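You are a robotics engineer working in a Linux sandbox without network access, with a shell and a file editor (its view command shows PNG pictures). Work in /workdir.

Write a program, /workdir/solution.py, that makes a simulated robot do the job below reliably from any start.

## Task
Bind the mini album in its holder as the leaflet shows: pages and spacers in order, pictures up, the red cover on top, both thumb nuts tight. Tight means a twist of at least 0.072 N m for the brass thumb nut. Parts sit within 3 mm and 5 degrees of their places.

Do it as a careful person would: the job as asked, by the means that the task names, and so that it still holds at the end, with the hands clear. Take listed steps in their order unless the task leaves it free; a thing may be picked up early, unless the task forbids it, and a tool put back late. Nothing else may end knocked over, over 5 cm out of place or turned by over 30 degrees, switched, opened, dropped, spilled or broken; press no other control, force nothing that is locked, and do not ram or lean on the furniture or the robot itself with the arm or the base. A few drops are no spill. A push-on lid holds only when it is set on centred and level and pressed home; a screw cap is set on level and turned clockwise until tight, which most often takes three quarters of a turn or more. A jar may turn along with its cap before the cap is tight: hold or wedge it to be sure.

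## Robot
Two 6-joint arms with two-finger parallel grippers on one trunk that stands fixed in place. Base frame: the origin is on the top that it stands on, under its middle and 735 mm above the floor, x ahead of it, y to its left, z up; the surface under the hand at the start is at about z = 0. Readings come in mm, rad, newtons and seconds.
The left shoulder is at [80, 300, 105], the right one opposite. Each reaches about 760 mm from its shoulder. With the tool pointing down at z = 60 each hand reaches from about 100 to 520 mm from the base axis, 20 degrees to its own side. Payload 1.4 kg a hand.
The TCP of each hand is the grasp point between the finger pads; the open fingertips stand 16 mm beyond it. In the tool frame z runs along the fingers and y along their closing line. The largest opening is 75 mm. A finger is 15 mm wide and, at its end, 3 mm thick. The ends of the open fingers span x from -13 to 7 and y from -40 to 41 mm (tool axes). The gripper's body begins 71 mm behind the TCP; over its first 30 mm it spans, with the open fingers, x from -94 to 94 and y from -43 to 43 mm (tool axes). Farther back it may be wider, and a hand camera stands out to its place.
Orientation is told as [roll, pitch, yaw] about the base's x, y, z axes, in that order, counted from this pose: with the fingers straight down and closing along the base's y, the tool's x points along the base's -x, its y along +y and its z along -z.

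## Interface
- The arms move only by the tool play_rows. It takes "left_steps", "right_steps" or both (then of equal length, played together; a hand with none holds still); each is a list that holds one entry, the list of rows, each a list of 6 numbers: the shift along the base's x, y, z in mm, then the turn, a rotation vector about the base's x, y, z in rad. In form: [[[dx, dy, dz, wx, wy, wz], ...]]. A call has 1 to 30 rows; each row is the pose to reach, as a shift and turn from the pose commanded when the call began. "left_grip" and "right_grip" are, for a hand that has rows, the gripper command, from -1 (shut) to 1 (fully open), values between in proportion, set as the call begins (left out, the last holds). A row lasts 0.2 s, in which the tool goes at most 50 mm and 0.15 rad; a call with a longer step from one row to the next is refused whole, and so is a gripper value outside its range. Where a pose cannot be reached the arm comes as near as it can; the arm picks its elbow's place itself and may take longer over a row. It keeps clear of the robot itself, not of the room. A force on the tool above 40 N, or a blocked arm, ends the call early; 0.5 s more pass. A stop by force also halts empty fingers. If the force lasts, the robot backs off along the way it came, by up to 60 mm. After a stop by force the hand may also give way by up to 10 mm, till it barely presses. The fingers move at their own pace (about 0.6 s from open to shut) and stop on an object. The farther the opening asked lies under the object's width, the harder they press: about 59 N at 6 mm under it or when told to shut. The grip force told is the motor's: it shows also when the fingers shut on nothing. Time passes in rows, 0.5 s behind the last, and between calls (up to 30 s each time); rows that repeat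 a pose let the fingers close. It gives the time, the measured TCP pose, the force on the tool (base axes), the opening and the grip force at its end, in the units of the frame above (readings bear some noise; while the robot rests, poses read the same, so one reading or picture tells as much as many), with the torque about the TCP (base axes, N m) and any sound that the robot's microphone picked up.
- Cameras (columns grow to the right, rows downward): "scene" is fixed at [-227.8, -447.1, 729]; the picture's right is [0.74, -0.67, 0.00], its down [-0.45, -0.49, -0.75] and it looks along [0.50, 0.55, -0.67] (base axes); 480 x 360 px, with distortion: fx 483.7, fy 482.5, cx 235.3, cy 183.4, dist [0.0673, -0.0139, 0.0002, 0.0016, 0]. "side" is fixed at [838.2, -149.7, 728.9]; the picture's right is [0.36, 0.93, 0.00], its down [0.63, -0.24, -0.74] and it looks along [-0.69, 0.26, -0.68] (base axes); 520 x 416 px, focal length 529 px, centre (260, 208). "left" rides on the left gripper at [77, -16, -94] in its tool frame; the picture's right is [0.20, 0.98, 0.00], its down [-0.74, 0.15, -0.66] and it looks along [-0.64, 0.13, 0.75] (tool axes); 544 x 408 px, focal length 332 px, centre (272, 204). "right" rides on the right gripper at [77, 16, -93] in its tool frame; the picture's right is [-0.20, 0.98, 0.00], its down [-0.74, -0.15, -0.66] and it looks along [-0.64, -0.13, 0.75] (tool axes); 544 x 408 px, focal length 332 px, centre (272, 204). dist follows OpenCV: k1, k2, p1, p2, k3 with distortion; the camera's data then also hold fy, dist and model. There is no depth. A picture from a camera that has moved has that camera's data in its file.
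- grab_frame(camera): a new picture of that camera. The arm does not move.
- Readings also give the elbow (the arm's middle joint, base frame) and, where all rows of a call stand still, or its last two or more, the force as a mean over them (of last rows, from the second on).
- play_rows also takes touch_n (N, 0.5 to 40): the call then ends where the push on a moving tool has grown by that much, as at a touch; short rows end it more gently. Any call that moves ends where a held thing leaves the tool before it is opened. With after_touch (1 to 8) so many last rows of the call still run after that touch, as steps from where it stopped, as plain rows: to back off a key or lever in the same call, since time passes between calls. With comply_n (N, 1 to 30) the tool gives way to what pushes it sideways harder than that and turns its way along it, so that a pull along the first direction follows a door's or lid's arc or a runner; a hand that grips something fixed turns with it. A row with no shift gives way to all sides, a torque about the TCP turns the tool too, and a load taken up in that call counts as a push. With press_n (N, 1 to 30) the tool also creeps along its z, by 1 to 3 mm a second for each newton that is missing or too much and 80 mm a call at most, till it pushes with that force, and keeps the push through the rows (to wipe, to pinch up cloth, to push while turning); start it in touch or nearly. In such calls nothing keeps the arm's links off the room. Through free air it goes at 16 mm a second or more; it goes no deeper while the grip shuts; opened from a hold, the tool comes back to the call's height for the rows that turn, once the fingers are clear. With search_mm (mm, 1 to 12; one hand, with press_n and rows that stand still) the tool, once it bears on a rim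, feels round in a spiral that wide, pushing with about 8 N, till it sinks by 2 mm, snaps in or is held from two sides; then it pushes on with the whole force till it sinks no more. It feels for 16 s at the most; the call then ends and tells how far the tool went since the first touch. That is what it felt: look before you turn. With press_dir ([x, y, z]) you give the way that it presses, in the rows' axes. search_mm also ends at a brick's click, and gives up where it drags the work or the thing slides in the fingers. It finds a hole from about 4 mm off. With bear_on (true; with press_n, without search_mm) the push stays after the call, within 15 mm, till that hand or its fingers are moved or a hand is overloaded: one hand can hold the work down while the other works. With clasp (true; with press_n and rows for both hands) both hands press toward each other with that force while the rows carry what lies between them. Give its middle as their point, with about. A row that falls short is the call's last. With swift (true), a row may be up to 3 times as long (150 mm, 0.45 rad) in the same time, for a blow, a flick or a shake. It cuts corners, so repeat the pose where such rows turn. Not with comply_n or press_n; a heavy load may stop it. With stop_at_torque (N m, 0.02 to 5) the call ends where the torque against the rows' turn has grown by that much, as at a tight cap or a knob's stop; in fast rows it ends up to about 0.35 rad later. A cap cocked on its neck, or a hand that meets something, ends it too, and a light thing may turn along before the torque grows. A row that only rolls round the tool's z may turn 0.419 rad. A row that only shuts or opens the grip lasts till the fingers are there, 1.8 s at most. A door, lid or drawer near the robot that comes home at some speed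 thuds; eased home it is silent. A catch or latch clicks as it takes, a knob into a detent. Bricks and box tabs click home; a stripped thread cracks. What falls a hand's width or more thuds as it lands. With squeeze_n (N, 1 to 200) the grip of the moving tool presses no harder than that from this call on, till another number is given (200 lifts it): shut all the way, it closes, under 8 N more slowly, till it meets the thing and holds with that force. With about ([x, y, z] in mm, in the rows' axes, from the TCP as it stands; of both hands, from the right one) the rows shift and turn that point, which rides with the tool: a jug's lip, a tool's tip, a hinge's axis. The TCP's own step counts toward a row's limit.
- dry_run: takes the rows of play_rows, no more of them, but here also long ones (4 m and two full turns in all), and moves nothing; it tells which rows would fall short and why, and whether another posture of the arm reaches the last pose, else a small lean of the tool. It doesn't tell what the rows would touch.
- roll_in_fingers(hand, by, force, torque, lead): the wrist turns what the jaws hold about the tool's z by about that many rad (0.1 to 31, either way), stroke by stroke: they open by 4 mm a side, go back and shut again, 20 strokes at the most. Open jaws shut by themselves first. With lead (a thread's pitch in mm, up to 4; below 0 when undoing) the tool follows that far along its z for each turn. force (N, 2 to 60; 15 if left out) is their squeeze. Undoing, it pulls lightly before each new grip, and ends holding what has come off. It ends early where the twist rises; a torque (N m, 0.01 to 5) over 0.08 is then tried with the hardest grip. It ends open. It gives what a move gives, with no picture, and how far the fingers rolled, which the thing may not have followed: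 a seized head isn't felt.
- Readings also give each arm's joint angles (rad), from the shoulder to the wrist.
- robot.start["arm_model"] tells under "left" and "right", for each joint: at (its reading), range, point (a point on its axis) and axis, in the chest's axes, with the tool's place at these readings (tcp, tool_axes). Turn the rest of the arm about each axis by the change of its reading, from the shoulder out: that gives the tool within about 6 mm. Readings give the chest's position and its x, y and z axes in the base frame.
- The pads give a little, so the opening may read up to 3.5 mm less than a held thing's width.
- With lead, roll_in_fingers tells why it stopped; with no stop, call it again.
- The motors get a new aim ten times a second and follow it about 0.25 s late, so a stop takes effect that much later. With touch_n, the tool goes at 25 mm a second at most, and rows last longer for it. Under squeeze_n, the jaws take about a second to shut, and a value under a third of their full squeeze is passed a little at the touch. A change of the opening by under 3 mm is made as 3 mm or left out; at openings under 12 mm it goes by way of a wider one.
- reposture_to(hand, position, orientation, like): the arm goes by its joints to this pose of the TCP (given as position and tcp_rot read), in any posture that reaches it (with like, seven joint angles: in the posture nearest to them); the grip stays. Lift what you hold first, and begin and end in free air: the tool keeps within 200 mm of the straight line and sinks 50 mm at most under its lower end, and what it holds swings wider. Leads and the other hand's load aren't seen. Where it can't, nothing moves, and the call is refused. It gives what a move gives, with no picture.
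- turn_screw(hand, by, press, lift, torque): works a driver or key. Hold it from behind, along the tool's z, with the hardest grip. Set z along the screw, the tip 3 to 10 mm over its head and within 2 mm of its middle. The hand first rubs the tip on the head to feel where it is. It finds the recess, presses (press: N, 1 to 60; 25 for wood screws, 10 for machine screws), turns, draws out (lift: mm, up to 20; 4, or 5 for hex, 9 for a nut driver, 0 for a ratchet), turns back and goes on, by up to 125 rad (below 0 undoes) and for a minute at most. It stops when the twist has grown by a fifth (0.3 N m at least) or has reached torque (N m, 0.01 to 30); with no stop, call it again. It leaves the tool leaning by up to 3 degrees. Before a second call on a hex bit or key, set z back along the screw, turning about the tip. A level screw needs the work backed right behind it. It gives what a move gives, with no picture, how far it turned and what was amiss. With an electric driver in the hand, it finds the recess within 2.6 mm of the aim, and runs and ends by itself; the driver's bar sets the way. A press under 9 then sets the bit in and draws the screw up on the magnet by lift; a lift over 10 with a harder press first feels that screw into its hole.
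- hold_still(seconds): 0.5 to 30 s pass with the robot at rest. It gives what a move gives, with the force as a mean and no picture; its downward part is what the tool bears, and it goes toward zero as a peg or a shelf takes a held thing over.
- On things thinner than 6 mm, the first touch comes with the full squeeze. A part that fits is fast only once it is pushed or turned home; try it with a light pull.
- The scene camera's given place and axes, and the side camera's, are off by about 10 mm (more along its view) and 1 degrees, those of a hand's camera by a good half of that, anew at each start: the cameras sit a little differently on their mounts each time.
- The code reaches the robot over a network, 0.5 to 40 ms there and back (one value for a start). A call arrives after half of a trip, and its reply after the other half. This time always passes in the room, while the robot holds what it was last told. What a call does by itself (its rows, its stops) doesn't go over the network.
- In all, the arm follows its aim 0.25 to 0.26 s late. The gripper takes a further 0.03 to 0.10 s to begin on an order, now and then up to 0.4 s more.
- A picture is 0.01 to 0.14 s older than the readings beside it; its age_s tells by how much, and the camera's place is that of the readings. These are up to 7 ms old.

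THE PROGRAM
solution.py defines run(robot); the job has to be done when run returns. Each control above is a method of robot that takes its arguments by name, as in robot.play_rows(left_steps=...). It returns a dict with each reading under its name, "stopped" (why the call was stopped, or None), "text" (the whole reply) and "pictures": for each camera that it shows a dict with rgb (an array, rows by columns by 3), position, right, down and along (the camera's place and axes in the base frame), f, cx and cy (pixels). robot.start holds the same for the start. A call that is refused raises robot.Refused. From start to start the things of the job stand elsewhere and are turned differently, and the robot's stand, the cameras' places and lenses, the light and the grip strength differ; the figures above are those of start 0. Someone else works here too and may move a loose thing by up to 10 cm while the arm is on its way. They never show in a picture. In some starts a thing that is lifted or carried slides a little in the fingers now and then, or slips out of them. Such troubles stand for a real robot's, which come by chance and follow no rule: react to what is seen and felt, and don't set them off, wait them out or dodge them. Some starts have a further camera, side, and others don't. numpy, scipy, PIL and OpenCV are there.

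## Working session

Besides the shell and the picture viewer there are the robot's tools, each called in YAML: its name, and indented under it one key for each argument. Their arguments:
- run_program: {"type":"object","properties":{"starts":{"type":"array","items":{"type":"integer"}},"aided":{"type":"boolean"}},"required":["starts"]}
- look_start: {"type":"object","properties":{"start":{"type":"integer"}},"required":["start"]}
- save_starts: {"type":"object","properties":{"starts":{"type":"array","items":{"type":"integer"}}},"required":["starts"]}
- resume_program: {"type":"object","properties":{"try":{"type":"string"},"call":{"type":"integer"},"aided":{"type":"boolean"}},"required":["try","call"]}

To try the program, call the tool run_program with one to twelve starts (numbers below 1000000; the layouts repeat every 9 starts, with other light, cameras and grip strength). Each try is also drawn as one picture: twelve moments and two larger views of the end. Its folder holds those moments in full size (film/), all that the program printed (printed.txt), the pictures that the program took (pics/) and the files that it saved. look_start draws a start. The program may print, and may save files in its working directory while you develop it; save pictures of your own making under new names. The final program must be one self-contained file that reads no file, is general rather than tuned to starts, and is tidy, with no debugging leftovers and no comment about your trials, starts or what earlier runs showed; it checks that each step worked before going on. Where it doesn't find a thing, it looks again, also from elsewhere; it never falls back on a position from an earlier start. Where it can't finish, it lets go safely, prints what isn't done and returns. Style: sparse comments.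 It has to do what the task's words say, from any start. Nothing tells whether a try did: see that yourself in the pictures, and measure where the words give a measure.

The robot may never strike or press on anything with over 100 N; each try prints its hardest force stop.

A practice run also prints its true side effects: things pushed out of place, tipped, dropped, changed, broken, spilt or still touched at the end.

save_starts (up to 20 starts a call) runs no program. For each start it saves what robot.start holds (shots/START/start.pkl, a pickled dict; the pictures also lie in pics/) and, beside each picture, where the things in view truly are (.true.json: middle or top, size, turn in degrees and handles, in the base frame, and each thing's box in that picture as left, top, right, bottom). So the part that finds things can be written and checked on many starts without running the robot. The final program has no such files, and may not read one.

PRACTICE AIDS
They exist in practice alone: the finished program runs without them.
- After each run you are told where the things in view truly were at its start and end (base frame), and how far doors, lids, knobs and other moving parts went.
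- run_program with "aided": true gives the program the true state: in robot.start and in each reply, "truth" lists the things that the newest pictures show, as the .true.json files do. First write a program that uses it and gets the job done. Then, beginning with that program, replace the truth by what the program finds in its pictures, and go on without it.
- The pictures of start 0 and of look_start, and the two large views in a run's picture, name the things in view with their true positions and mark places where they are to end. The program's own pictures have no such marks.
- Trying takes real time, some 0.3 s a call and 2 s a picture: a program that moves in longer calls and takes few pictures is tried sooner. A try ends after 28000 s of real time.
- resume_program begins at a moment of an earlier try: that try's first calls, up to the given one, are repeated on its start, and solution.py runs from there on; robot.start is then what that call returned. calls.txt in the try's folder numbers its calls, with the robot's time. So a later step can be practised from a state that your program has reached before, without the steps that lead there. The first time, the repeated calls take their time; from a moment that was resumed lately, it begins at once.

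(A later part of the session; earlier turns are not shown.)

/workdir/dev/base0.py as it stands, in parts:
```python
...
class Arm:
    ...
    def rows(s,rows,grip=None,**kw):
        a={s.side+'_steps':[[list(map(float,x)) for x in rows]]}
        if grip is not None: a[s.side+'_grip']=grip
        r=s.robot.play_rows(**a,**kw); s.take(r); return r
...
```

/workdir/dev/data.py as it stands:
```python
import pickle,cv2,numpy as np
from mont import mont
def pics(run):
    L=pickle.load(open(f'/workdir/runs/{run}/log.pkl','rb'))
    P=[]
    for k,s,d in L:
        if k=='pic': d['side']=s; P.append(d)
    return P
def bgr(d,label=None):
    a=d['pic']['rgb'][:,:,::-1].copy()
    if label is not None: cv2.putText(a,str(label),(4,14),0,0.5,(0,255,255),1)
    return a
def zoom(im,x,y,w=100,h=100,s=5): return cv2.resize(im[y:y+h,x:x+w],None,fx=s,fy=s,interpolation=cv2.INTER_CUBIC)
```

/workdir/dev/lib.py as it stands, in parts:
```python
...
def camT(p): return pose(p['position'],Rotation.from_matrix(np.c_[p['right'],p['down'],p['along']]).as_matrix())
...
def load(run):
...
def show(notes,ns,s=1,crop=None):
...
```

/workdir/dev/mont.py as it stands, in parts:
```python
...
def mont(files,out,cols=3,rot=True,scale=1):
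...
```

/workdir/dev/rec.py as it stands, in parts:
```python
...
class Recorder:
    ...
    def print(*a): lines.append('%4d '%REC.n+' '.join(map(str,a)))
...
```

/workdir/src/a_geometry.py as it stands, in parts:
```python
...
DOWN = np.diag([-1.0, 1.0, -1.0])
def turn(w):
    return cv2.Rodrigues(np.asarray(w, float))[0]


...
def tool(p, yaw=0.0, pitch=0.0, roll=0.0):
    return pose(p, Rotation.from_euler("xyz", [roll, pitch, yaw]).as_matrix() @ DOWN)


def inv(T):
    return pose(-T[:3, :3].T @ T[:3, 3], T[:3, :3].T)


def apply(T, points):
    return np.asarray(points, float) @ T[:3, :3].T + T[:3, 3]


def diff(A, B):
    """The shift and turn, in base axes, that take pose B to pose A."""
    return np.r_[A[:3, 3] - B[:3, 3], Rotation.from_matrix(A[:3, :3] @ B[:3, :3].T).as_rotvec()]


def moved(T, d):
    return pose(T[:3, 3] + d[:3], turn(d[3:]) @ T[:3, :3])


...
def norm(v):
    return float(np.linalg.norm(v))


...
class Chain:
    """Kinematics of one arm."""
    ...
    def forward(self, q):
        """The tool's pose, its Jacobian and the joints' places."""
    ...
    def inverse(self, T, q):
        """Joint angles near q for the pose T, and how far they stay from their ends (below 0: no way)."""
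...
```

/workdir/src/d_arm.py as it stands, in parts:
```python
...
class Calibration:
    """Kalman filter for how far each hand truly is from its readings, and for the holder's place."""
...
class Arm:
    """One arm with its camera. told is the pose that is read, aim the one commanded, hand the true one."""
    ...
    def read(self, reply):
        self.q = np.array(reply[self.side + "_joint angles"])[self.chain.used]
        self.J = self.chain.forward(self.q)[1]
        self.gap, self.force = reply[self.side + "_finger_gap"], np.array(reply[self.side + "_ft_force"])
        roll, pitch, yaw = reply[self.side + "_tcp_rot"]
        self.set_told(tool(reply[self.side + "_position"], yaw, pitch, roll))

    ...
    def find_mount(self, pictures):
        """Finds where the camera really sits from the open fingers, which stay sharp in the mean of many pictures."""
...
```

```bash
cd /workdir && cat runs/015_start0/out.txt | cut -c1-100 | sed -n '18,125p'
```

```text
  56    red cover [ 232.8 -215.    13.7] 8 0.79
  56    pink page [200.1 -41.8  12. ] 9 1.0
  57 blue page right [-24.    0.   -3.9] 0.1
  69    grasp error [ 0.8 -0.3  0.9  3.4  3.   1.2]
  70    gap 57.2 27.8
  75    posts 0.91 0.78 [0.  0.  0.3]
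  78    at [-0.9 -2.  40.4 -0.9 -1.8 40.9] [2.2 5.5 1.7] 
  86    at [-1.5 -3.  40.6 -1.5 -2.7 41. ] [ 0.4 -0.3 -1.8] 
  94    at [ 1.   3.  42.2  1.   3.3 43.2] [-0.1  0.5 -0.8] 
 102    at [ 0.3 -0.4 42.5  0.3 -0.4 43.7] [-0.8 -2.3 -2.3] 
 110    at [-0.4 -1.  42.9 -0.4 -1.  43.5] [ 0.  -0.4 -0.5] 
 118    at [-0.9 -0.7 42.9 -0.9 -0.6 43.1] [-1.2 -2.  -1.4] 
 126    at [ 0.5  1.9 43.2  0.5  2.1 44. ] [ 0.3 -0.3  0.7] 
 133    at [-0.1  0.4 43.1 -0.1  0.5 43.7] [0.5 1.6 1. ] 
 136    at [-0.6 -0.4 35.1 -0.6 -0.3 34.9] [-1.1 -1.1  0.5] dipped
 144    at [ 1.   0.8 34.   1.   0.8 34.4] [1.3 0.1 0.8] 
 148    at [-0.1 -0.2 34.6 -0.1 -0.  34.5] [-0.2 -0.6  0.4] 
 151    at [ 0.5  0.9 34.3  0.5  0.8 34.3] [-1.  -0.8 -1.1] 
 155    at [ 0.4  0.6 34.2  0.4  0.6 34.2] [1.9 1.9 1.4] 
 158    at [-0.4 -0.5 29.5 -0.4 -0.5 29.1] [-0.3 -2.2  0.7] dipped
 158   through {40.0: np.int64(0), 30.8: np.int64(0)}
 160    low [ 0.7 -0.3  3.6  0.7 -0.4  4.5] [ 0.7 -0.2  2.3]
 163    posts 0.93 1.0 [0.1 0.4 0.6]
 163    seated 0.93 [ 0.8  0.1  0.2  2.2  2.8 10.8]
 165 spacer right [-43.    0.   -3.9] 0.1
 174    grasp error [-1.  -1.1  0.6  1.6 -4.3 -2.7]
 175    gap 15.1 28.1
 180    posts 0.92 1.0 [0.  0.5 1.8]
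 183    at [-1.  -3.1 39.9 -1.  -2.7 40.3] [-0.4  4.6  1.3] 
 191    at [ 1.8  1.9 41.9  1.8  2.  43.2] [0.  2.2 1.1] 
 193    at [ 0.3  0.4 41.7  0.3  0.4 42.7] [ 0.2 -0.1  0. ] 
 196    at [ 0.5 -0.5 35.   0.5 -0.4 36.4] [-0.5 -2.1  0.8] dipped
 199    at [ 0.9  0.6 33.3  0.9  0.7 34.4] [ 0.8 -0.5 -0.1] 
 205    at [ 0.4  0.3 32.9  0.4  0.3 34.8] [1.  2.8 0. ] 
 208    at [ 0.3 -0.5 25.4  0.3 -0.5 27.1] [-1.8 -3.9 -0.7] dipped
 208   through {40.0: np.int64(0), 30.8: np.int64(0)}
 210    low [ 0.1 -0.6 10.2  0.1 -0.8 10.7] [-0.2  0.1  1.6]
 213    posts 0.73 0.72 [0.  0.4 2. ]
 213    seated 0.82 [-0.5 -0.4 -0.5 -1.1 -6.1 -0.5]
 227 yellow page left [-10.    0.   -2.8] -0.3
 235    grasp error [-0.9 -0.6  0.5  1.2 -5.5  2.1]
 236    gap 57.2 28.1
 241    posts 0.94 0.5 [-0.2  0.5  2. ]
 244    at [ 0.1 -2.  42.   0.1 -2.  44.8] [ 3.3 -2.4  0.3] 
 250    at [ 0.4 -0.2 42.   0.3 -0.3 44.9] [-0.3  0.9 -1. ] 
 253    at [-1.1  0.4 33.6 -1.1  0.2 34.3] [-1.6  0.7 -0.4] dipped
 255    at [-0.  -0.7 32.6 -0.1 -0.5 33.9] [-0.8  1.4 -0.5] 
 258    at [ 0.5 -1.  32.3  0.5 -0.8 33.7] [0.3 1.7 0.3] 
 261    at [ 0.1 -0.2 32.5  0.1 -0.3 33.8] [ 1.1  0.9 -0.3] 
 264    at [-1.1  0.6 27.2 -1.1  0.5 26.8] [-1.2  0.6 -0.1] dipped
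 264   through {40.0: np.int64(0), 30.8: np.int64(0)}
 266    low [-1.1 -0.5  8.8 -1.1 -0.7  9.2] [-1.7 -0.2  2.4]
 269    posts 0.86 1.0 [-0.5  0.8  2.4]
 269    seated 0.92 [-0.6 -0.2  0.2 -2.9  1.9  6. ]
 270 spacer right [-43.    0.   -3.9] 0.1
 283    grasp error [-0.5 -0.4  0.8 -0.4 -0.2 -1.4]
 284    gap 15.1 28.5
 289    posts 0.92 1.0 [-0.4  0.3  3. ]
 292    at [ 0.1 -1.2 40.8  0.1 -1.1 41.6] [1.4 5.2 0.9] 
 297    at [ 0.3  0.6 42.7  0.3  1.  44.1] [-0.9 -3.4 -1.7] 
 300    at [ 0.2  0.4 42.7  0.2  0.2 44.6] [ 0.1 -0.8  0. ] 
 303    at [ 0.4  0.1 36.3  0.3 -0.3 38.2] [-0.6 -0.9  1. ] dipped
 311    at [ 0.6  0.5 32.6  0.6  1.  34.9] [1.1 3.8 0.1] 
 314    at [ 0.5  0.3 31.9  0.4  0.4 34.6] [1.5 5.3 0.5] 
 317    at [ 0.8  0.1 29.4  0.7  0.2 32.2] [-1.6 -3.7  1.9] dipped
 317    posts 0.88 0.5 [-0.4  0.4  3. ]
 322    at [ 0.7 -0.  32.8  0.7  0.1 33.2] [0.2 1.4 0.4] 
 325    at [ 0.9  0.3 32.   0.9  0.5 32.7] [-0.1  0.2 -0.5] 
 325    posts 0.94 0.5 [-0.4  0.3  3. ]
 330    at [ 1.   0.4 31.8  1.   0.4 32.8] [ 1.3  0.2 -0.9] 
 330    posts 0.88 0.5 [-0.4  0.4  2.8]
 334    at [ 1.1  0.3 32.   1.1  0.4 33.1] [1.3 0.5 0.1] 
 342    at [ 1.2  0.3 31.7  1.2  0.3 32.7] [0.7 0.1 0.4] 
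 342    posts 0.94 0.5 [-0.3  0.4  2.7]
 346    at [ 1.2  0.3 31.9  1.2  0.1 32.7] [ 2.4  0.7 -1.1] 
 346    posts 1.0 0.5 [-0.3  0.4  2.7]
 352    at [ 1.   0.3 32.3  1.   0.1 31.9] [ 1.7  1.9 -0.3] 
 352    posts 0.94 0.5 [-0.3  0.4  2.6]
 356    at [ 1.1  0.3 33.   1.1  0.  31.7] [2.1 1.4 1. ] 
 364    at [ 1.2  0.2 33.6  1.2  0.6 32.3] [-0.2 -0.4 -1.4] 
 367    at [ 1.2  0.4 33.5  1.2  0.5 32.3] [-0.2 -2.5 -1.6] 
 373    at [ 1.3  0.3 33.5  1.3  0.3 32.2] [ 1.5 -0.7  0.4] 
 381    at [ 1.8  0.3 34.4  1.8 -0.  34.4] [-0.3  0.1  1.7] 
 388    at [ 1.4  0.1 34.4  1.4  0.  34.1] [1.2 2.  0.3] 
 396    at [ 1.5  0.4 35.   1.5  0.3 33. ] [1.2 0.6 0.9] 
 402    at [ 1.5  0.2 33.2  1.5  0.3 33.3] [1.7 2.9 1.1] 
 410    at [ 1.4  0.1 32.5  1.4 -0.  32.2] [2.4 3.5 0. ] 
 410    posts 0.81 0.5 [-0.2  0.3  2.7]
 417    at [ 1.5  0.2 33.3  1.5 -0.1 31.8] [ 0.9 -0.4  0.5] 
 425    at [ 1.5  0.2 33.1  1.5  0.1 33.3] [ 0.2 -0.5 -0.1] 
 433    at [ 1.5  0.2 33.6  1.5  0.1 33.1] [ 0.6 -0.5  0.2] 
 436    at [ 1.5  0.  30.5  1.5 -0.2 31. ] [-1.4 -3.6  1.5] dipped
 436    posts 0.94 0.5 [-0.2  0.4  2.6]
 445    at [ 1.4 -0.4 30.9  1.4 -0.4 31.8] [2.  4.1 1. ] 
 445    posts 0.88 0.5 [-0.2  0.3  2.6]
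 453    at [ 1.4  0.  33.7  1.4 -0.1 34.5] [-0.2  2.  -0.3] 
 461    at [ 1.5 -0.2 33.7  1.5 -0.2 34.6] [0.8 2.6 2.2] 
 469    at [ 1.6  0.2 33.2  1.5 -0.1 33.7] [ 0.1 -1.8 -1.9] 
 477    at [ 1.5  0.1 33.4  1.5 -0.1 33. ] [-0.3 -2.4 -1.1] 
 485    at [ 1.6 -0.2 33.6  1.6 -0.1 32.8] [1.1 1.5 1.4] 
 493    at [ 1.7  0.2 33.9  1.7 -0.  32.5] [ 1.4 -0.6 -0.1] 
 501    at [ 1.7 -0.1 33.   1.7 -0.1 32.4] [1.9 2.5 1.2] 
 501    posts 0.81 0.5 [-0.3  0.3  2.9]
 509    at [ 1.8  0.1 33.3  1.8 -0.  31.9] [ 0.9 -1.1 -0.7] 
 517    at [ 1.8 -0.3 32.2  1.8 -0.4 32.2] [ 1.2  2.3 -1.7] 
 517    posts 0.62 0.5 [-0.2  0.3  2.9]
 525    at [ 1.8 -0.3 32.8  1.8 -0.4 32.3] [0.6 2.4 0.6] 
 525    posts 1.0 0.5 [-0.2  0.3  2.9]
```

```bash
cd /workdir && cat > dev/s.py <<'EOF'
from lib import *
# s.py run scale cols [x0,y0,x1,y1] n n n ...
L,N=load(sys.argv[1]);s=int(sys.argv[2]);a=sys.argv[4:];crop=None
if ',' in a[0]: crop=[int(v) for v in a.pop(0).split(',')]
mont(show(N,[int(v) for v in a],s,crop),'/workdir/tmp/a.png',int(sys.argv[3]),False)
EOF
python3 dev/s.py 015 3 3 200,0,380,330 289 292 317 381 517 205
cat > dev/r10.py <<'EOF'
from lib import *
L,N=load('015')
for d in N:
    if d['tag']=='held' and (176<d['n']<212 or 284<d['n']<400): 
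        T=inv(d['shot'].T)@d['fit'].T
        print(d['n'],round(d['fit'].support,2),round(d['fit'].visible,2),d['off']*[1,1,1,1e3,1e3,1e3],np.sqrt(np.diag(np.linalg.inv(d['fit'].information+1e-6*np.eye(6))))*[1,1,1,1e3,1e3,1e3]*.3)
EOF
python3 dev/r10.py
```

```text
178 0.76 0.38 [ 0.55  0.11  0.09  2.38 23.56  6.3 ] [ 0.78  0.21  0.6  18.31 15.94  4.64]
180 0.76 0.39 [-0.16  0.01 -0.01 -1.96 -9.76  1.42] [ 0.77  0.17  0.48 18.66 12.13  3.22]
183 0.73 0.39 [ 0.08 -0.02  0.21  0.75 -2.36  2.86] [ 0.84  0.17  0.5  19.31 12.71  3.56]
191 0.87 0.38 [ 0.31 -0.    0.03  1.18  2.54  0.82] [ 0.73  0.18  0.48 18.37 15.04  4.11]
193 0.9 0.38 [ 0.17 -0.04 -0.09  0.99 -1.25  0.07] [ 0.72  0.18  0.51 18.61 15.32  4.13]
196 0.87 0.38 [  0.06   0.06   0.15  -0.97 -12.93   2.34] [ 0.93  0.2   0.58 22.39 14.05  3.98]
199 0.81 0.38 [ 0.13 -0.04 -0.11 -0.95  3.53  1.09] [ 0.77  0.2   0.52 22.03 14.01  3.76]
205 0.83 0.38 [  0.14   0.04   0.18  -1.65 -10.75   0.83] [ 0.72  0.17  0.5  20.7  12.46  3.57]
208 0.88 0.38 [ 0.14  0.01  0.07  1.12 -5.1  -0.29] [ 0.88  0.2   0.61 19.72 12.63  3.61]
210 0.79 0.38 [ 0.13 -0.08  0.17 -1.04 -5.22 -1.11] [ 0.92  0.2   0.59 19.64 15.38  4.21]
287 0.81 0.39 [ 0.55  0.75  0.09  3.89 18.76 10.71] [ 0.84  0.22  0.61 16.34 15.28  4.66]
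289 0.87 0.38 [-0.01  0.06  0.14  1.44 -2.32  4.37] [ 0.9   0.21  0.57 19.89 17.24  4.32]
292 0.87 0.37 [ 0.12 -0.03  0.05 -0.19 -4.18  5.08] [ 1.05  0.22  0.56 19.01 19.01  4.45]
297 0.85 0.37 [ 0.12  0.02 -0.01 -0.4  -4.44  1.9 ] [ 0.99  0.22  0.55 20.91 18.9   4.47]
300 0.94 0.37 [ 0.18 -0.01  0.09 -1.73 -8.57  1.29] [ 0.96  0.22  0.57 24.66 18.29  4.41]
303 0.84 0.37 [ 0.22 -0.01 -0.04 -3.31 -6.32 -1.83] [ 0.85  0.2   0.55 22.34 16.51  4.86]
311 0.87 0.38 [ 0.11  0.03  0.01 -0.89 -5.39  2.35] [ 0.77  0.18  0.53 21.04 12.97  3.86]
314 0.88 0.38 [ 0.28  0.03  0.11 -0.83 -5.18  2.06] [ 0.71  0.18  0.49 20.7  14.1   4.1 ]
317 0.86 0.38 [ 0.11  0.    0.04 -1.95 -5.12  1.23] [ 0.7   0.18  0.53 21.29 13.01  3.68]
322 0.94 0.38 [ 0.06 -0.03 -0.08  1.4  -0.57 -1.72] [ 0.72  0.18  0.55 21.23 11.99  3.39]
325 0.9 0.38 [ 0.19 -0.05  0.1  -0.5  -4.91  1.86] [ 0.66  0.17  0.47 21.07 11.95  3.27]
330 0.83 0.38 [ 0.08  0.01 -0.02  0.19 -2.38  0.63] [ 0.68  0.18  0.51 22.1  12.42  3.48]
334 0.89 0.37 [ 0.17  0.01  0.07 -0.77 -3.17  1.35] [ 0.65  0.18  0.5  20.54 12.61  3.61]
342 0.87 0.38 [ 0.03 -0.02 -0.07  1.11 -2.29 -0.25] [ 0.65  0.17  0.48 21.84 11.49  3.19]
346 0.9 0.37 [ 0.09  0.02  0.07 -0.68 -1.93  0.63] [ 0.65  0.18  0.49 20.78 12.51  3.55]
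352 0.89 0.38 [-0.16 -0.07 -0.1   1.63  2.76 -2.37] [ 0.67  0.18  0.5  21.24 11.48  3.13]
356 0.87 0.38 [ 0.05 -0.05 -0.03  0.06  0.84 -0.8 ] [ 0.65  0.17  0.48 20.82 12.03  3.34]
364 0.88 0.38 [ 0.15 -0.    0.17 -0.99 -4.82  0.87] [ 0.66  0.17  0.47 19.81 13.39  3.79]
367 0.9 0.38 [ 0.02 -0.03 -0.09  0.35 -0.99  0.01] [ 0.69  0.18  0.51 20.99 13.59  3.87]
373 0.9 0.38 [ 0.04 -0.03 -0.06  0.06 -0.03 -0.08] [ 0.7   0.18  0.49 20.89 13.47  3.8 ]
381 0.9 0.38 [ 0.14  0.03 -0.07 -0.31 -3.51 -0.83] [ 0.72  0.17  0.49 20.2  13.73  3.8 ]
388 0.87 0.38 [ 0.02 -0.04 -0.17  0.32  1.57 -0.85] [ 0.75  0.17  0.49 20.11 13.69  3.85]
396 0.89 0.38 [ 0.04 -0.07 -0.   -1.4  -0.11 -1.16] [ 0.78  0.18  0.52 21.99 14.97  3.75]
```

View /workdir/tmp/a.png

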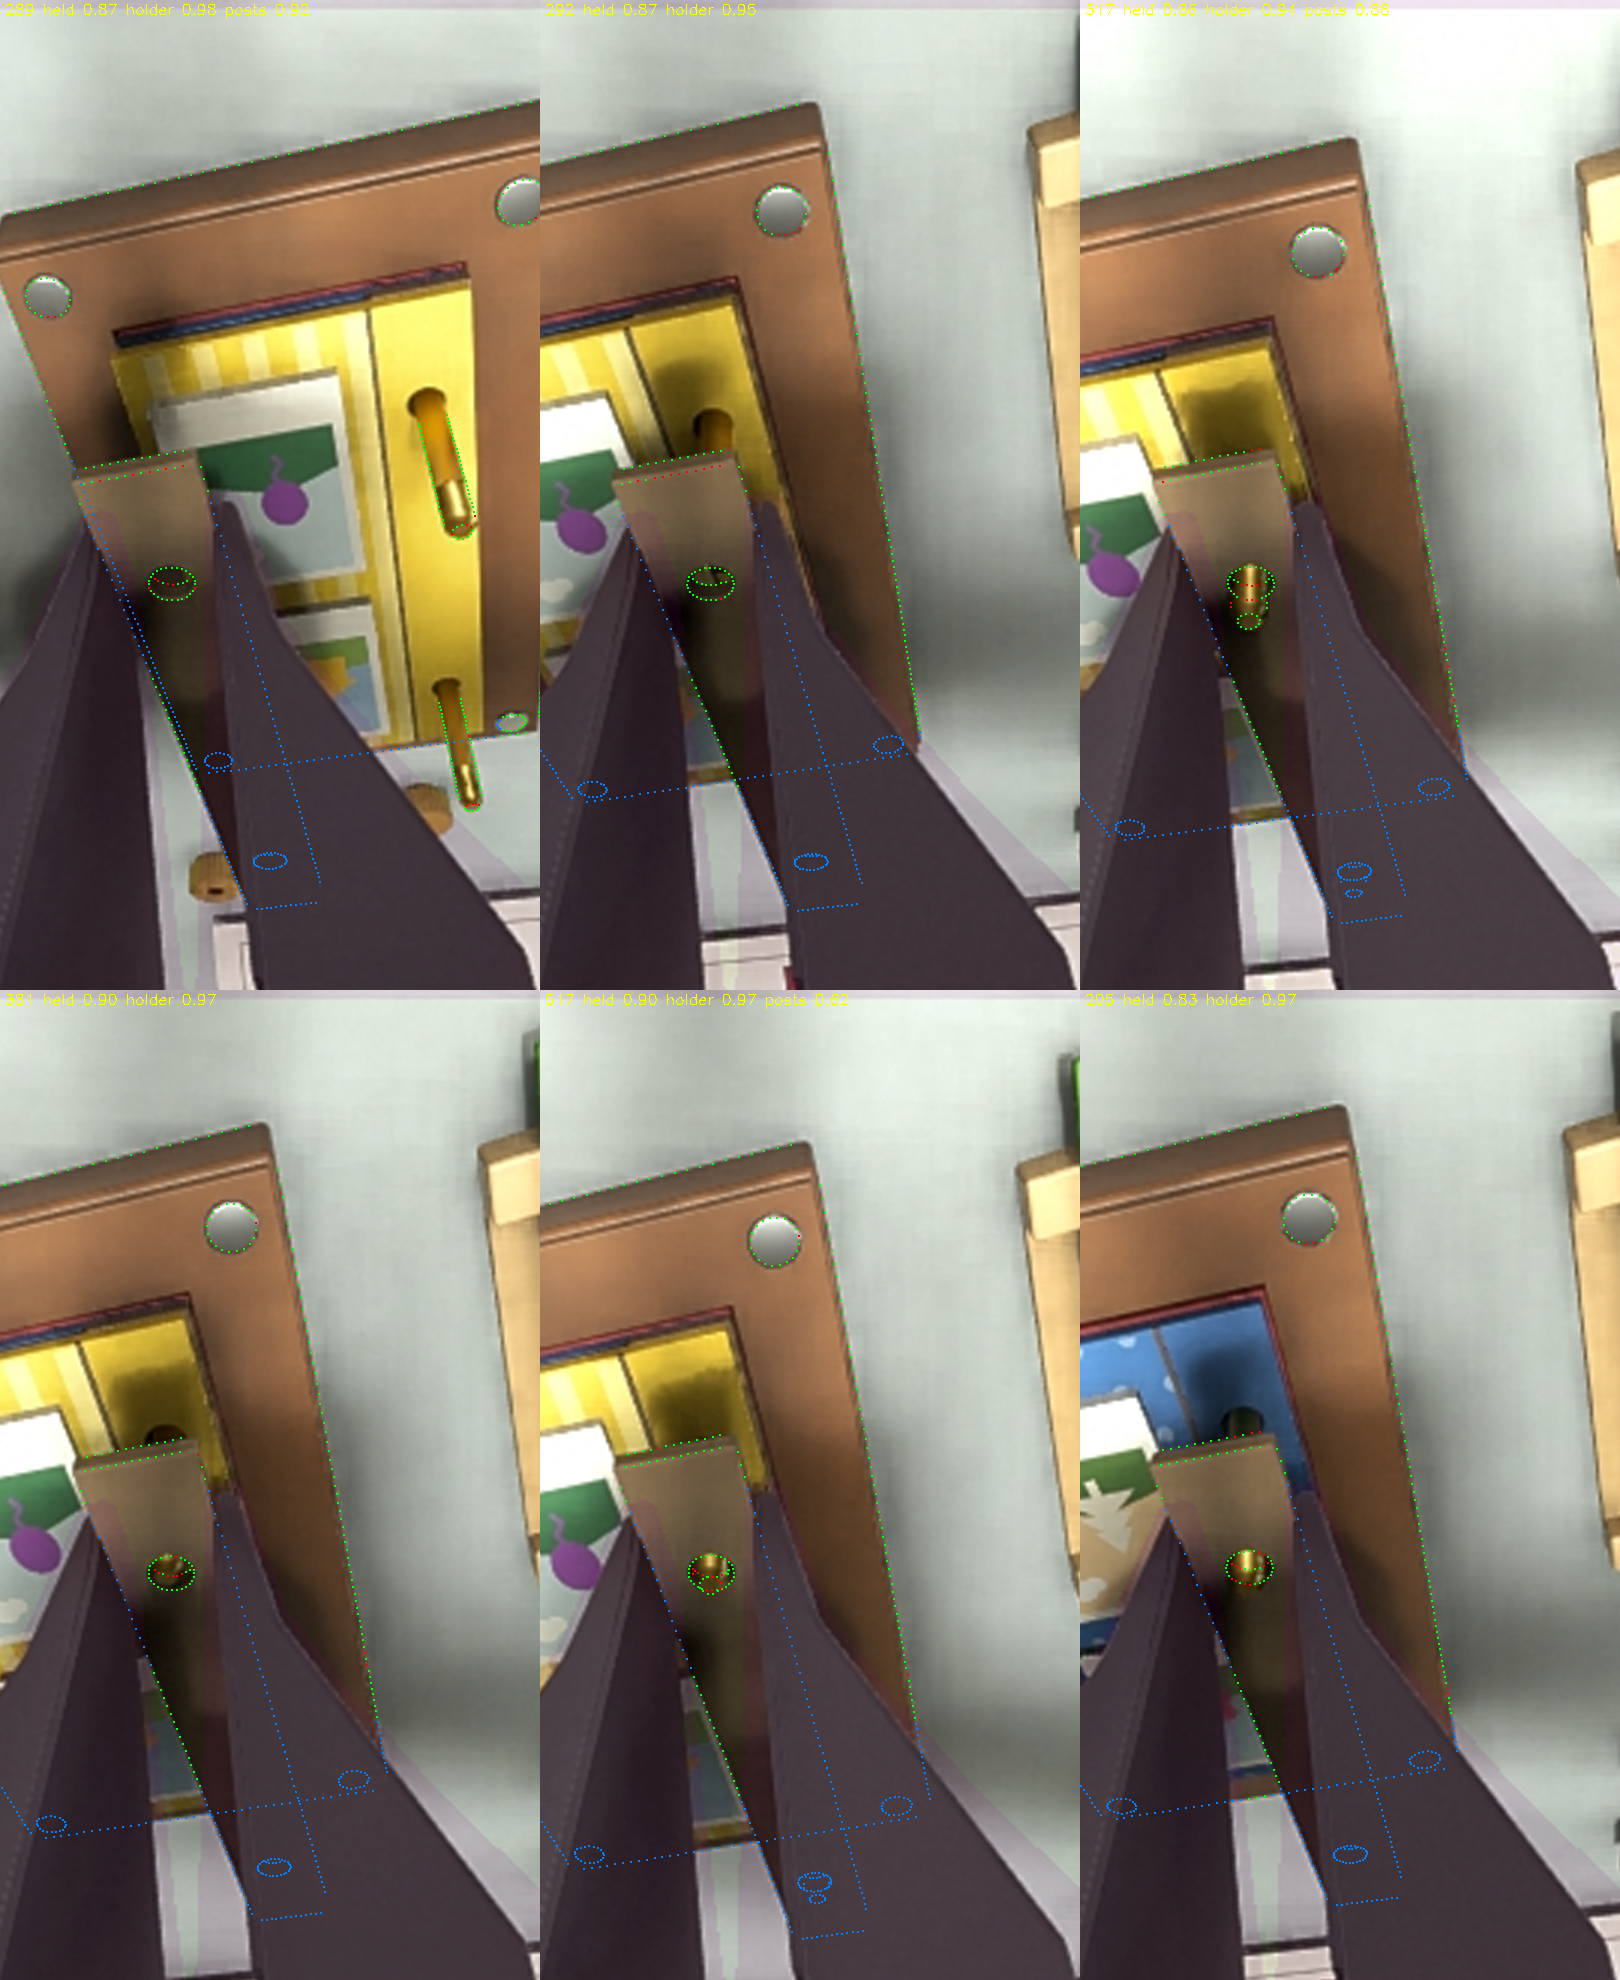

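```bash
cd /workdir && cat > dev/joints.py <<'EOF'
from lib import *
def track(run,side):
    L,N=load(run);st=L[0][2];ch=Chain(st,side);rd=lambda r:tool(r[side+'_position'],*r[side+'_tcp_rot'][::-1])
    aim=rd(st);n=0;out=[];q=np.array(st[side+'_joint angles'])[ch.used]
    for e in L[1:]:
        if e[0]=='note': continue
        n+=1
        if e[0]=='play_rows' and side+'_steps' in e[1] and isinstance(e[2],dict):
            r=e[2];rows=e[1][side+'_steps'][0];aim=moved(aim,np.array(rows[-1]));qr=np.array(r[side+'_joint angles'])[ch.used]
            if r['stopped'] or 'out of reach' in r['text']: aim=rd(r)
            q1=ch.inverse(rd(r),qr)[0];qa=ch.inverse(aim,qr)[0];out.append((n,len(rows),q,q1,qa,qr,rd(r),np.array(r[side+'_ft_force'])));q=q1
    return out
if __name__=='__main__':
    np.set_printoptions(precision=0,formatter={'float':lambda v:'%5.0f'%v})
    for n,k,q0,q1,qa,qr,T,f in track(sys.argv[1],sys.argv[2]):
        if int(sys.argv[3])<=n<=int(sys.argv[4]): print(n,k,'push',(qa-q0)*1e3,'moved',(q1-q0)*1e3,'lag',(qa-q1)*1e3,'%.1f %.1f %.1f'%tuple(T[:3,3]))
EOF
python3 dev/joints.py 015 right 76 157
```

```text
76 5 push [   20   213  -286    92    12    29] moved [   20   186  -260    76     5    24] lag [    1    27   -26    15     7     5] 205.9 96.2 86.8
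77 4 push [  -10   -40    75   -78   -16   -14] moved [   -5   -11    53   -52    -6    -5] lag [   -5   -29    22   -26   -10    -9] 206.8 95.3 78.0
79 4 push [   -2   -31     3   -36    -3    10] moved [   -0    -5     7   -22    -1     0] lag [   -1   -27    -4   -14    -2     9] 208.4 98.7 78.3
80 3 push [   -1   -30    -5    18    -1    11] moved [    1    -1    -1     6     1     1] lag [   -2   -29    -4    12    -1    10] 207.6 97.8 78.8
81 4 push [   -1    -8    -4    14    11     3] moved [    0     1     1     4     3     1] lag [   -1    -9    -5    10     9     2] 207.3 96.5 77.8
82 3 push [   -1   -17    -4   -11     2     1] moved [   -1    -1    -0    -1    -1    -3] lag [   -0   -16    -4   -10     4     3] 207.5 96.7 78.1
83 2 push [   -0   -19    -4   -11     1    10] moved [    1    -0    -1    -7     1     2] lag [   -1   -19    -4    -4     0     8] 208.1 98.5 78.4
84 4 push [   -1    -5    -4    17    10     9] moved [   -1    -1     2    -2    -0    -1] lag [    1    -4    -6    19    10    10] 208.6 98.1 78.0
85 3 push [   -0   -17    -5    25   -11    12] moved [    1    -0    -1    21    -3     1] lag [   -1   -16    -4     4    -8    11] 205.6 94.2 78.3
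87 4 push [   -0    -2   -19   -18    -2    14] moved [   -1    -0    -2   -11     0    -1] lag [    1    -2   -17    -8    -2    15] 207.5 96.8 79.0
88 3 push [    0     0    -7    -2   -11    19] moved [    1     1    -3    -2    -0    10] lag [   -0    -1    -5     1   -11     9] 207.8 98.5 79.5
89 3 push [   -0     1    -4    15    -3   -14] moved [   -2    -0     2     0    -0    -8] lag [    1     1    -6    15    -3    -6] 208.2 97.5 79.2
90 2 push [    0     1    -4    17   -13    -2] moved [    0     1    -0     8    -4     1] lag [   -0     1    -4    10    -8    -3] 206.7 96.2 79.1
91 3 push [   -0     1    -4   -13    10   -10] moved [    1     0    -1     1     4    -4] lag [   -1     1    -3   -15     6    -5] 206.9 95.9 79.1
92 2 push [   -1     1    -3   -19     2    10] moved [    0    -0     0    -2    -0     2] lag [   -1     2    -4   -17     2     9] 207.0 96.4 79.1
93 2 push [   -0     2    -4   -21     1    10] moved [   -0    -0    -1   -15    -1    -1] lag [   -0     2    -3    -6     2    11] 208.5 99.8 79.7
95 4 push [   -0   -16    10    20    12    15] moved [    1     1    -3    10     2     9] lag [   -2   -16    13    10    11     6] 207.5 98.8 80.0
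96 2 push [   -1    -4     1    14    14   -11] moved [    1    -1     2    11     3    -3] lag [   -1    -3    -0     4    11    -9] 206.4 95.9 79.6
97 3 push [   -1     0    -3   -17    13    -3] moved [   -1     0    -7    -4     2    -0] lag [    0    -0     5   -13    11    -3] 208.4 98.0 81.3
98 4 push [   -0    20    -2    13   -12    -9] moved [   -0     1     5     8    -3    -1] lag [    0    19    -7     5    -9    -8] 206.6 95.3 79.5
99 3 push [   -0     7    -5   -18    -3    -9] moved [    1     2    -5    -6     2     0] lag [   -1     5     1   -12    -5   -10] 207.7 97.8 80.0
100 3 push [   -1     2    -2    12    -1    -3] moved [    1    -1     0     0     0     1] lag [   -2     3    -3    12    -2    -4] 207.2 97.9 80.1
101 2 push [   -1     2    -3    13    12    -9] moved [    1     0     0     6     4    -2] lag [   -2     2    -4     7     8    -7] 206.7 96.5 79.8
103 3 push [   -1     2    -5   -10   -13    -2] moved [   -0    -2     3    -4    -3     2] lag [   -1     5    -8    -6   -10    -3] 206.5 96.9 80.0
104 2 push [   -0     3    -5   -11    -3    -9] moved [   -2     0    -1     0    -0    -2] lag [    1     2    -4   -11    -3    -7] 207.2 96.7 80.0
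105 2 push [    0     2    -4   -13   -14    -2] moved [   -0    -0     0    -1    -5    -1] lag [    0     2    -4   -12    -9    -1] 206.7 97.0 80.1
106 2 push [   -0     2    -4   -13    -3    -0] moved [    1     3    -5    -5     2     3] lag [   -1    -1     1    -8    -5    -4] 207.6 99.2 80.3
107 3 push [   -1     1    -2    18    -1   -10] moved [   -0    -0     0     5    -0    -2] lag [   -0     1    -3    13    -1    -8] 207.1 97.9 80.2
108 2 push [   -0     1    -3    15    -0   -10] moved [   -1    -0     0     0    -0    -1] lag [    0     2    -4    15    -0    -9] 207.3 97.7 80.3
109 2 push [   -0     2    -4    17   -10   -10] moved [    0     1    -1     8    -1    -1] lag [   -1     1    -3     9    -9    -9] 206.2 96.2 80.3
111 3 push [   -0     2    -4   -13    -2    -3] moved [   -1    -2     3    -3    -1    -0] lag [    1     3    -7   -10    -2    -2] 206.6 96.1 80.2
112 2 push [    0     2    -5   -16   -12    -1] moved [    1     2    -3    -9     0     1] lag [   -1     0    -2    -6   -13    -2] 207.5 99.0 80.4
113 3 push [   -1     1    -3    17    -4    -9] moved [   -2    -1     2    13    -0    -3] lag [    1     2    -5     4    -3    -6] 206.5 95.4 80.2
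114 3 push [   -0     2    -4   -17   -12    -2] moved [    1     1    -1   -10    -2     0] lag [   -1     1    -3    -7   -11    -2] 207.1 98.0 80.3
115 3 push [   -1     1    -4    13    -3    -1] moved [    0    -1     3    -1     0     0] lag [   -1     3    -6    14    -3    -1] 206.8 97.8 80.1
116 2 push [   -1     2    -5    16    11    -0] moved [   -2     1    -3     4     2     0] lag [    1     1    -1    12     9    -1] 207.7 97.4 80.4
117 2 push [    0     1    -3    13   -13    -9] moved [    1    -1     3     5    -3     0] lag [   -1     3    -6     9   -10    -9] 205.9 96.1 80.2
119 3 push [   -1     4    -6   -12    11     8] moved [   -1     1    -3     1     2     0] lag [    0     2    -4   -13     9     8] 206.7 96.3 80.3
120 2 push [   -0     2    -4   -17   -10     2] moved [    1    -0     1   -10    -2     0] lag [   -1     2    -4    -6    -9     2] 207.2 98.6 80.5
121 3 push [   -1     2    -4    16    11     1] moved [   -2    -1     1     2     2    -1] lag [    1     2    -5    13     9     1] 207.9 97.5 80.5
122 2 push [    0     2    -4    16   -13     0] moved [    0     0    -0    12    -4    -0] lag [   -0     2    -4     4    -9     1] 205.9 95.2 80.4
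123 3 push [   -0     2    -4   -18    10     0] moved [    0    -0     1    -5     4     2] lag [   -1     2    -5   -13     6    -2] 206.8 96.0 80.2
124 2 push [   -1     2    -4   -18   -11    -9] moved [    0     1    -2   -11    -2    -0] lag [   -1     1    -2    -7    -9    -9] 207.6 99.0 80.6
125 3 push [   -1     1    -3    18    11    -3] moved [    1    -1     2    -1     3    -1] lag [   -2     3    -5    19     8    -1] 207.5 98.7 80.4
127 2 push [   -0     3    -7    26    12    10] moved [    1    -0     1    13     3     2] lag [   -1     4    -8    13     9     8] 206.2 95.6 79.9
128 3 push [   -1     2    -5   -16     3     2] moved [    1     1    -3    -2     1     0] lag [   -1     1    -2   -14     2     2] 206.5 96.7 80.2
129 2 push [   -1     1    -3   -17    11     0] moved [   -3    -0     1    -5    -2    -3] lag [    2     2    -4   -13    12     3] 207.6 97.1 80.1
130 3 push [    0     2    -4    -3   -12     9] moved [    1     1    -3     2    -5     2] lag [   -0     0    -1    -5    -7     7] 206.7 97.7 80.4
131 2 push [   -0     1    -3    -1    13     2] moved [    1    -0    -0    -0     3    -1] lag [   -1     1    -3    -1     9     3] 206.9 97.6 80.3
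132 2 push [   -1     1    -4    11    12     1] moved [   -1    -0     0     0    -0    -1] lag [   -0     2    -4    11    12     1] 207.1 97.4 80.4
134 5 push [    0    35    -7     6     4     1] moved [    1    10     3    -2    -2    -0] lag [   -1    25   -10     8     5     1] 206.4 97.3 75.8
135 3 push [   -1    34    -7     4     2     0] moved [   -0    11     0     1     0     0] lag [   -0    24    -7     3     1    -0] 206.3 96.7 71.5
137 3 push [   -0     9    -6   -11    11     9] moved [    1     1     0    -1     2     1] lag [   -2     8    -6   -10     9     8] 206.2 96.9 71.0
138 2 push [   -1     4    -5   -15    12     9] moved [   -0     0    -1    -1     4    -1] lag [   -1     3    -3   -14     8    10] 207.2 97.2 71.2
139 2 push [   -0     2    -3   -16   -10    13] moved [   -0    -1     1   -11    -3     1] lag [    0     4    -5    -5    -8    11] 207.9 99.4 71.6
140 3 push [   -0     2    -4    18    -2     3] moved [   -1     1     1    12    -1    -0] lag [    1     2    -5     6    -1     3] 206.8 96.5 71.1
141 3 push [   -0     2    -4   -14    -0     1] moved [   -1     1    -3    -6     1    -1] lag [    1     1    -2    -8    -2     2] 208.1 98.2 71.5
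142 3 push [   -0     1    -3    13   -12     0] moved [    1    -0     1     0    -2     2] lag [   -2     1    -4    13   -10    -1] 207.2 98.4 71.4
143 2 push [   -1     2    -4    16    11    -0] moved [   -0    -0    -1     1     4    -1] lag [   -0     2    -3    14     7     0] 208.0 97.9 71.5
145 2 push [   -1     2    -4    17   -13    -0] moved [    0    -0     2     8    -5    -1] lag [   -1     2    -5     9    -8     1] 206.2 96.1 71.3
146 3 push [   -0     2    -4   -15    10     8] moved [   -2     0    -1    -4     5     2] lag [    1     2    -3   -12     6     7] 208.1 96.7 71.5
147 2 push [    0     2    -4   -14   -16    -9] moved [    0    -1     1    -3    -6    -1] lag [   -0     2    -5   -11   -10    -7] 207.2 97.4 71.6
149 2 push [   -0     4    -6   -13    -3     9] moved [    1     1    -1    -4     2     2] lag [   -1     3    -6    -9    -5     7] 207.7 98.4 71.5
150 3 push [   -1     2    -4    12    -2     2] moved [   -1     1    -2     3    -1    -1] lag [    0     1    -3     9    -0     3] 207.6 98.0 71.5
152 2 push [    0     2    -5    13     0     1] moved [    0     0    -0     0     0     0] lag [   -0     2    -4    13     0     1] 207.5 98.1 71.5
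153 2 push [   -0     2    -4    14    -0     0] moved [    1     1    -1     1    -0    -0] lag [   -1     1    -3    13    -0     0] 207.3 98.3 71.6
154 2 push [   -1     1    -3    15    -0     0] moved [   -1    -1     2    -1    -0    -1] lag [   -0     2    -6    17    -0     1] 207.4 98.0 71.4
156 5 push [    0    33    -7     7     0     1] moved [    2    10     3     1    -0     1] lag [   -2    23    -9     6     0     0] 206.1 97.1 66.6
157 2 push [   -1    26    -6     3     0    -0] moved [   -0     1     2    -3    -0    -0] lag [   -1    25    -8     6     0     0] 206.2 97.2 65.7
```

```bash
cd /workdir && cat > dev/r11.py <<'EOF'
from lib import *
L,N=load('015');st=L[0][2]
for side in('right','left'):
    ch=Chain(st,side);rd=lambda r:tool(r[side+'_position'],*r[side+'_tcp_rot'][::-1]);rq=lambda r:np.array(r[side+'_joint angles'])[ch.used]
    P=[];last=None
    for e in L[1:]:
        if e[0]=='play_rows' and side+'_steps' in e[1]: last=e[2]
        if e[0]=='grab_frame' and e[1]['camera']==side: P.append((rd(last),rq(last),camT(e[2]['pictures'][side]),e[2]))
    M=[inv(a)@c for a,_,c,_ in P];m=moved(M[0],np.mean([diff(x,M[0]) for x in M],0))
    print(side,'mount from start vs mean',diff(inv(rd(st))@camT(st['pictures'][side]),m)*[1,1,1,1e3,1e3,1e3])
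    E1=np.array([diff(a,c@inv(m)) for a,_,c,_ in P]);E2=np.array([diff(ch.forward(q)[0],c@inv(m)) for _,q,c,_ in P])
    near=np.array([norm(P[i][0][:3,3]-P[i+1][0][:3,3])<12 for i in range(len(P)-1)])
    k=[1,1,1,1e3,1e3,1e3]
    print(' tcp',E1.std(0)*k,'fk',E2.mean(0)*k,E2.std(0)*k,'fk near diff',np.diff(E2,axis=0)[near].std(0)*k/2**.5,near.sum())
print(P[-1][3].keys())
from joints import track
np.set_printoptions(precision=3)
for r in track('015','right'):
    if 100<r[0]<112: print(r[0],r[5])
EOF
python3 dev/r11.py
```

```text
right mount from start vs mean [-0.11 -0.19  0.03 -0.75  0.13  0.16]
 tcp [0.34 0.26 0.16 0.71 0.77 0.65] fk [-0.02 -0.17  0.01 -0.09  0.17  0.18] [0.46 0.31 0.28 0.95 0.89 0.82] fk near diff [0.26 0.22 0.26 0.87 0.7  0.79] 99
left mount from start vs mean [-0.15 -0.13 -0.24 -0.22  0.72 -0.32]
 tcp [0.19 0.18 0.24 0.51 0.82 0.68] fk [ 0.14 -0.13  0.04 -0.13 -0.13  0.18] [0.28 0.25 0.29 0.84 1.05 0.88] fk near diff [0.18 0.21 0.13 0.42 0.75 1.48] 6
dict_keys(['stopped', 'text', 'taken', 'truth', 'pictures'])
101 [1.134 0.545 1.302 1.178 1.611 1.206]
103 [1.134 0.545 1.302 1.178 1.607 1.208]
104 [1.133 0.545 1.302 1.178 1.607 1.206]
105 [1.133 0.545 1.302 1.176 1.604 1.206]
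106 [1.133 0.545 1.3   1.168 1.604 1.206]
107 [1.133 0.545 1.3   1.175 1.604 1.206]
108 [1.133 0.545 1.3   1.175 1.604 1.204]
109 [1.133 0.545 1.3   1.182 1.604 1.204]
111 [1.133 0.545 1.302 1.18  1.604 1.204]
```

```bash
cd /workdir && cat > dev/r12.py <<'EOF'
from lib import *
for run in sys.argv[1:]:
    L,N=load(run);st=L[0][2];mounts={}
    out=open(glob.glob(f'/workdir/runs/{run}*/out.txt')[0]).read()
    for side in('left','right'):
        a=Arm(type('R',(),dict(start=st)),side,Calibration());P=[e[2]['pictures'][side] for e in L if e[0]=='grab_frame' and e[1]['camera']==side][:4]
        a.gap=75.1;a.find_mount(P);mounts[side]=a.mount
    G={};k=0;last=-99
    for d in N:
        if d['tag']=='part': k+=1
        if d['tag']=='held':
            T=mounts[d['arm']]@inv(d['shot'].T)@d['fit'].T;R=DOWN@T[:3,:3]
            if R[0,0]<0: R=R@turn((0,0,math.pi))
            c=apply(T,(-20,0,-1.5))
            G.setdefault((k,d['arm'],d['thing'].name),[]).append(np.r_[c,Rotation.from_matrix(R).as_rotvec()*1e3])
    for k,v in G.items(): print(run,k,len(v),np.mean(v[:6],0),np.std(v[:6],0))
EOF
python3 dev/r12.py 010 011 015
```

```text
010 (4, 'right', 'blue page') 16 [-4.65 -0.06 13.01 13.53 99.76 11.02] [0.06 0.02 0.06 0.81 0.4  0.44]
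010 (9, 'right', 'spacer') 9 [-22.48   0.13  14.4   12.69 104.52  13.44] [0.11 0.08 0.1  3.17 5.29 4.02]
010 (13, 'left', 'yellow page') 14 [  10.47    0.05   17.4   -12.48 -290.02    2.57] [0.05 0.01 0.06 1.07 0.51 0.26]
011 (3, 'right', 'blue page') 40 [-4.09 -0.06 11.66 17.53 88.5  -4.91] [0.02 0.01 0.04 1.09 0.4  0.32]
011 (8, 'left', 'green page') 40 [ -4.22   0.12  13.47   1.8  101.36  -7.52] [0.02 0.01 0.02 0.96 0.68 0.31]
015 (4, 'right', 'blue page') 17 [ -5.16  -0.07  13.25   5.59 101.32  -2.65] [0.06 0.01 0.04 1.02 1.54 0.33]
015 (7, 'right', 'spacer') 10 [-21.08  -0.02  14.69  -4.02 113.61   5.75] [0.24 0.06 0.1  1.01 6.93 2.49]
015 (10, 'left', 'yellow page') 10 [  10.16    0.     17.53   -3.37 -305.6     2.07] [0.04 0.04 0.13 0.99 1.78 0.44]
015 (13, 'right', 'spacer') 82 [-22.56  -0.07  15.04   3.89 106.68  11.19] [0.23 0.08 0.15 1.81 9.23 4.48]
```

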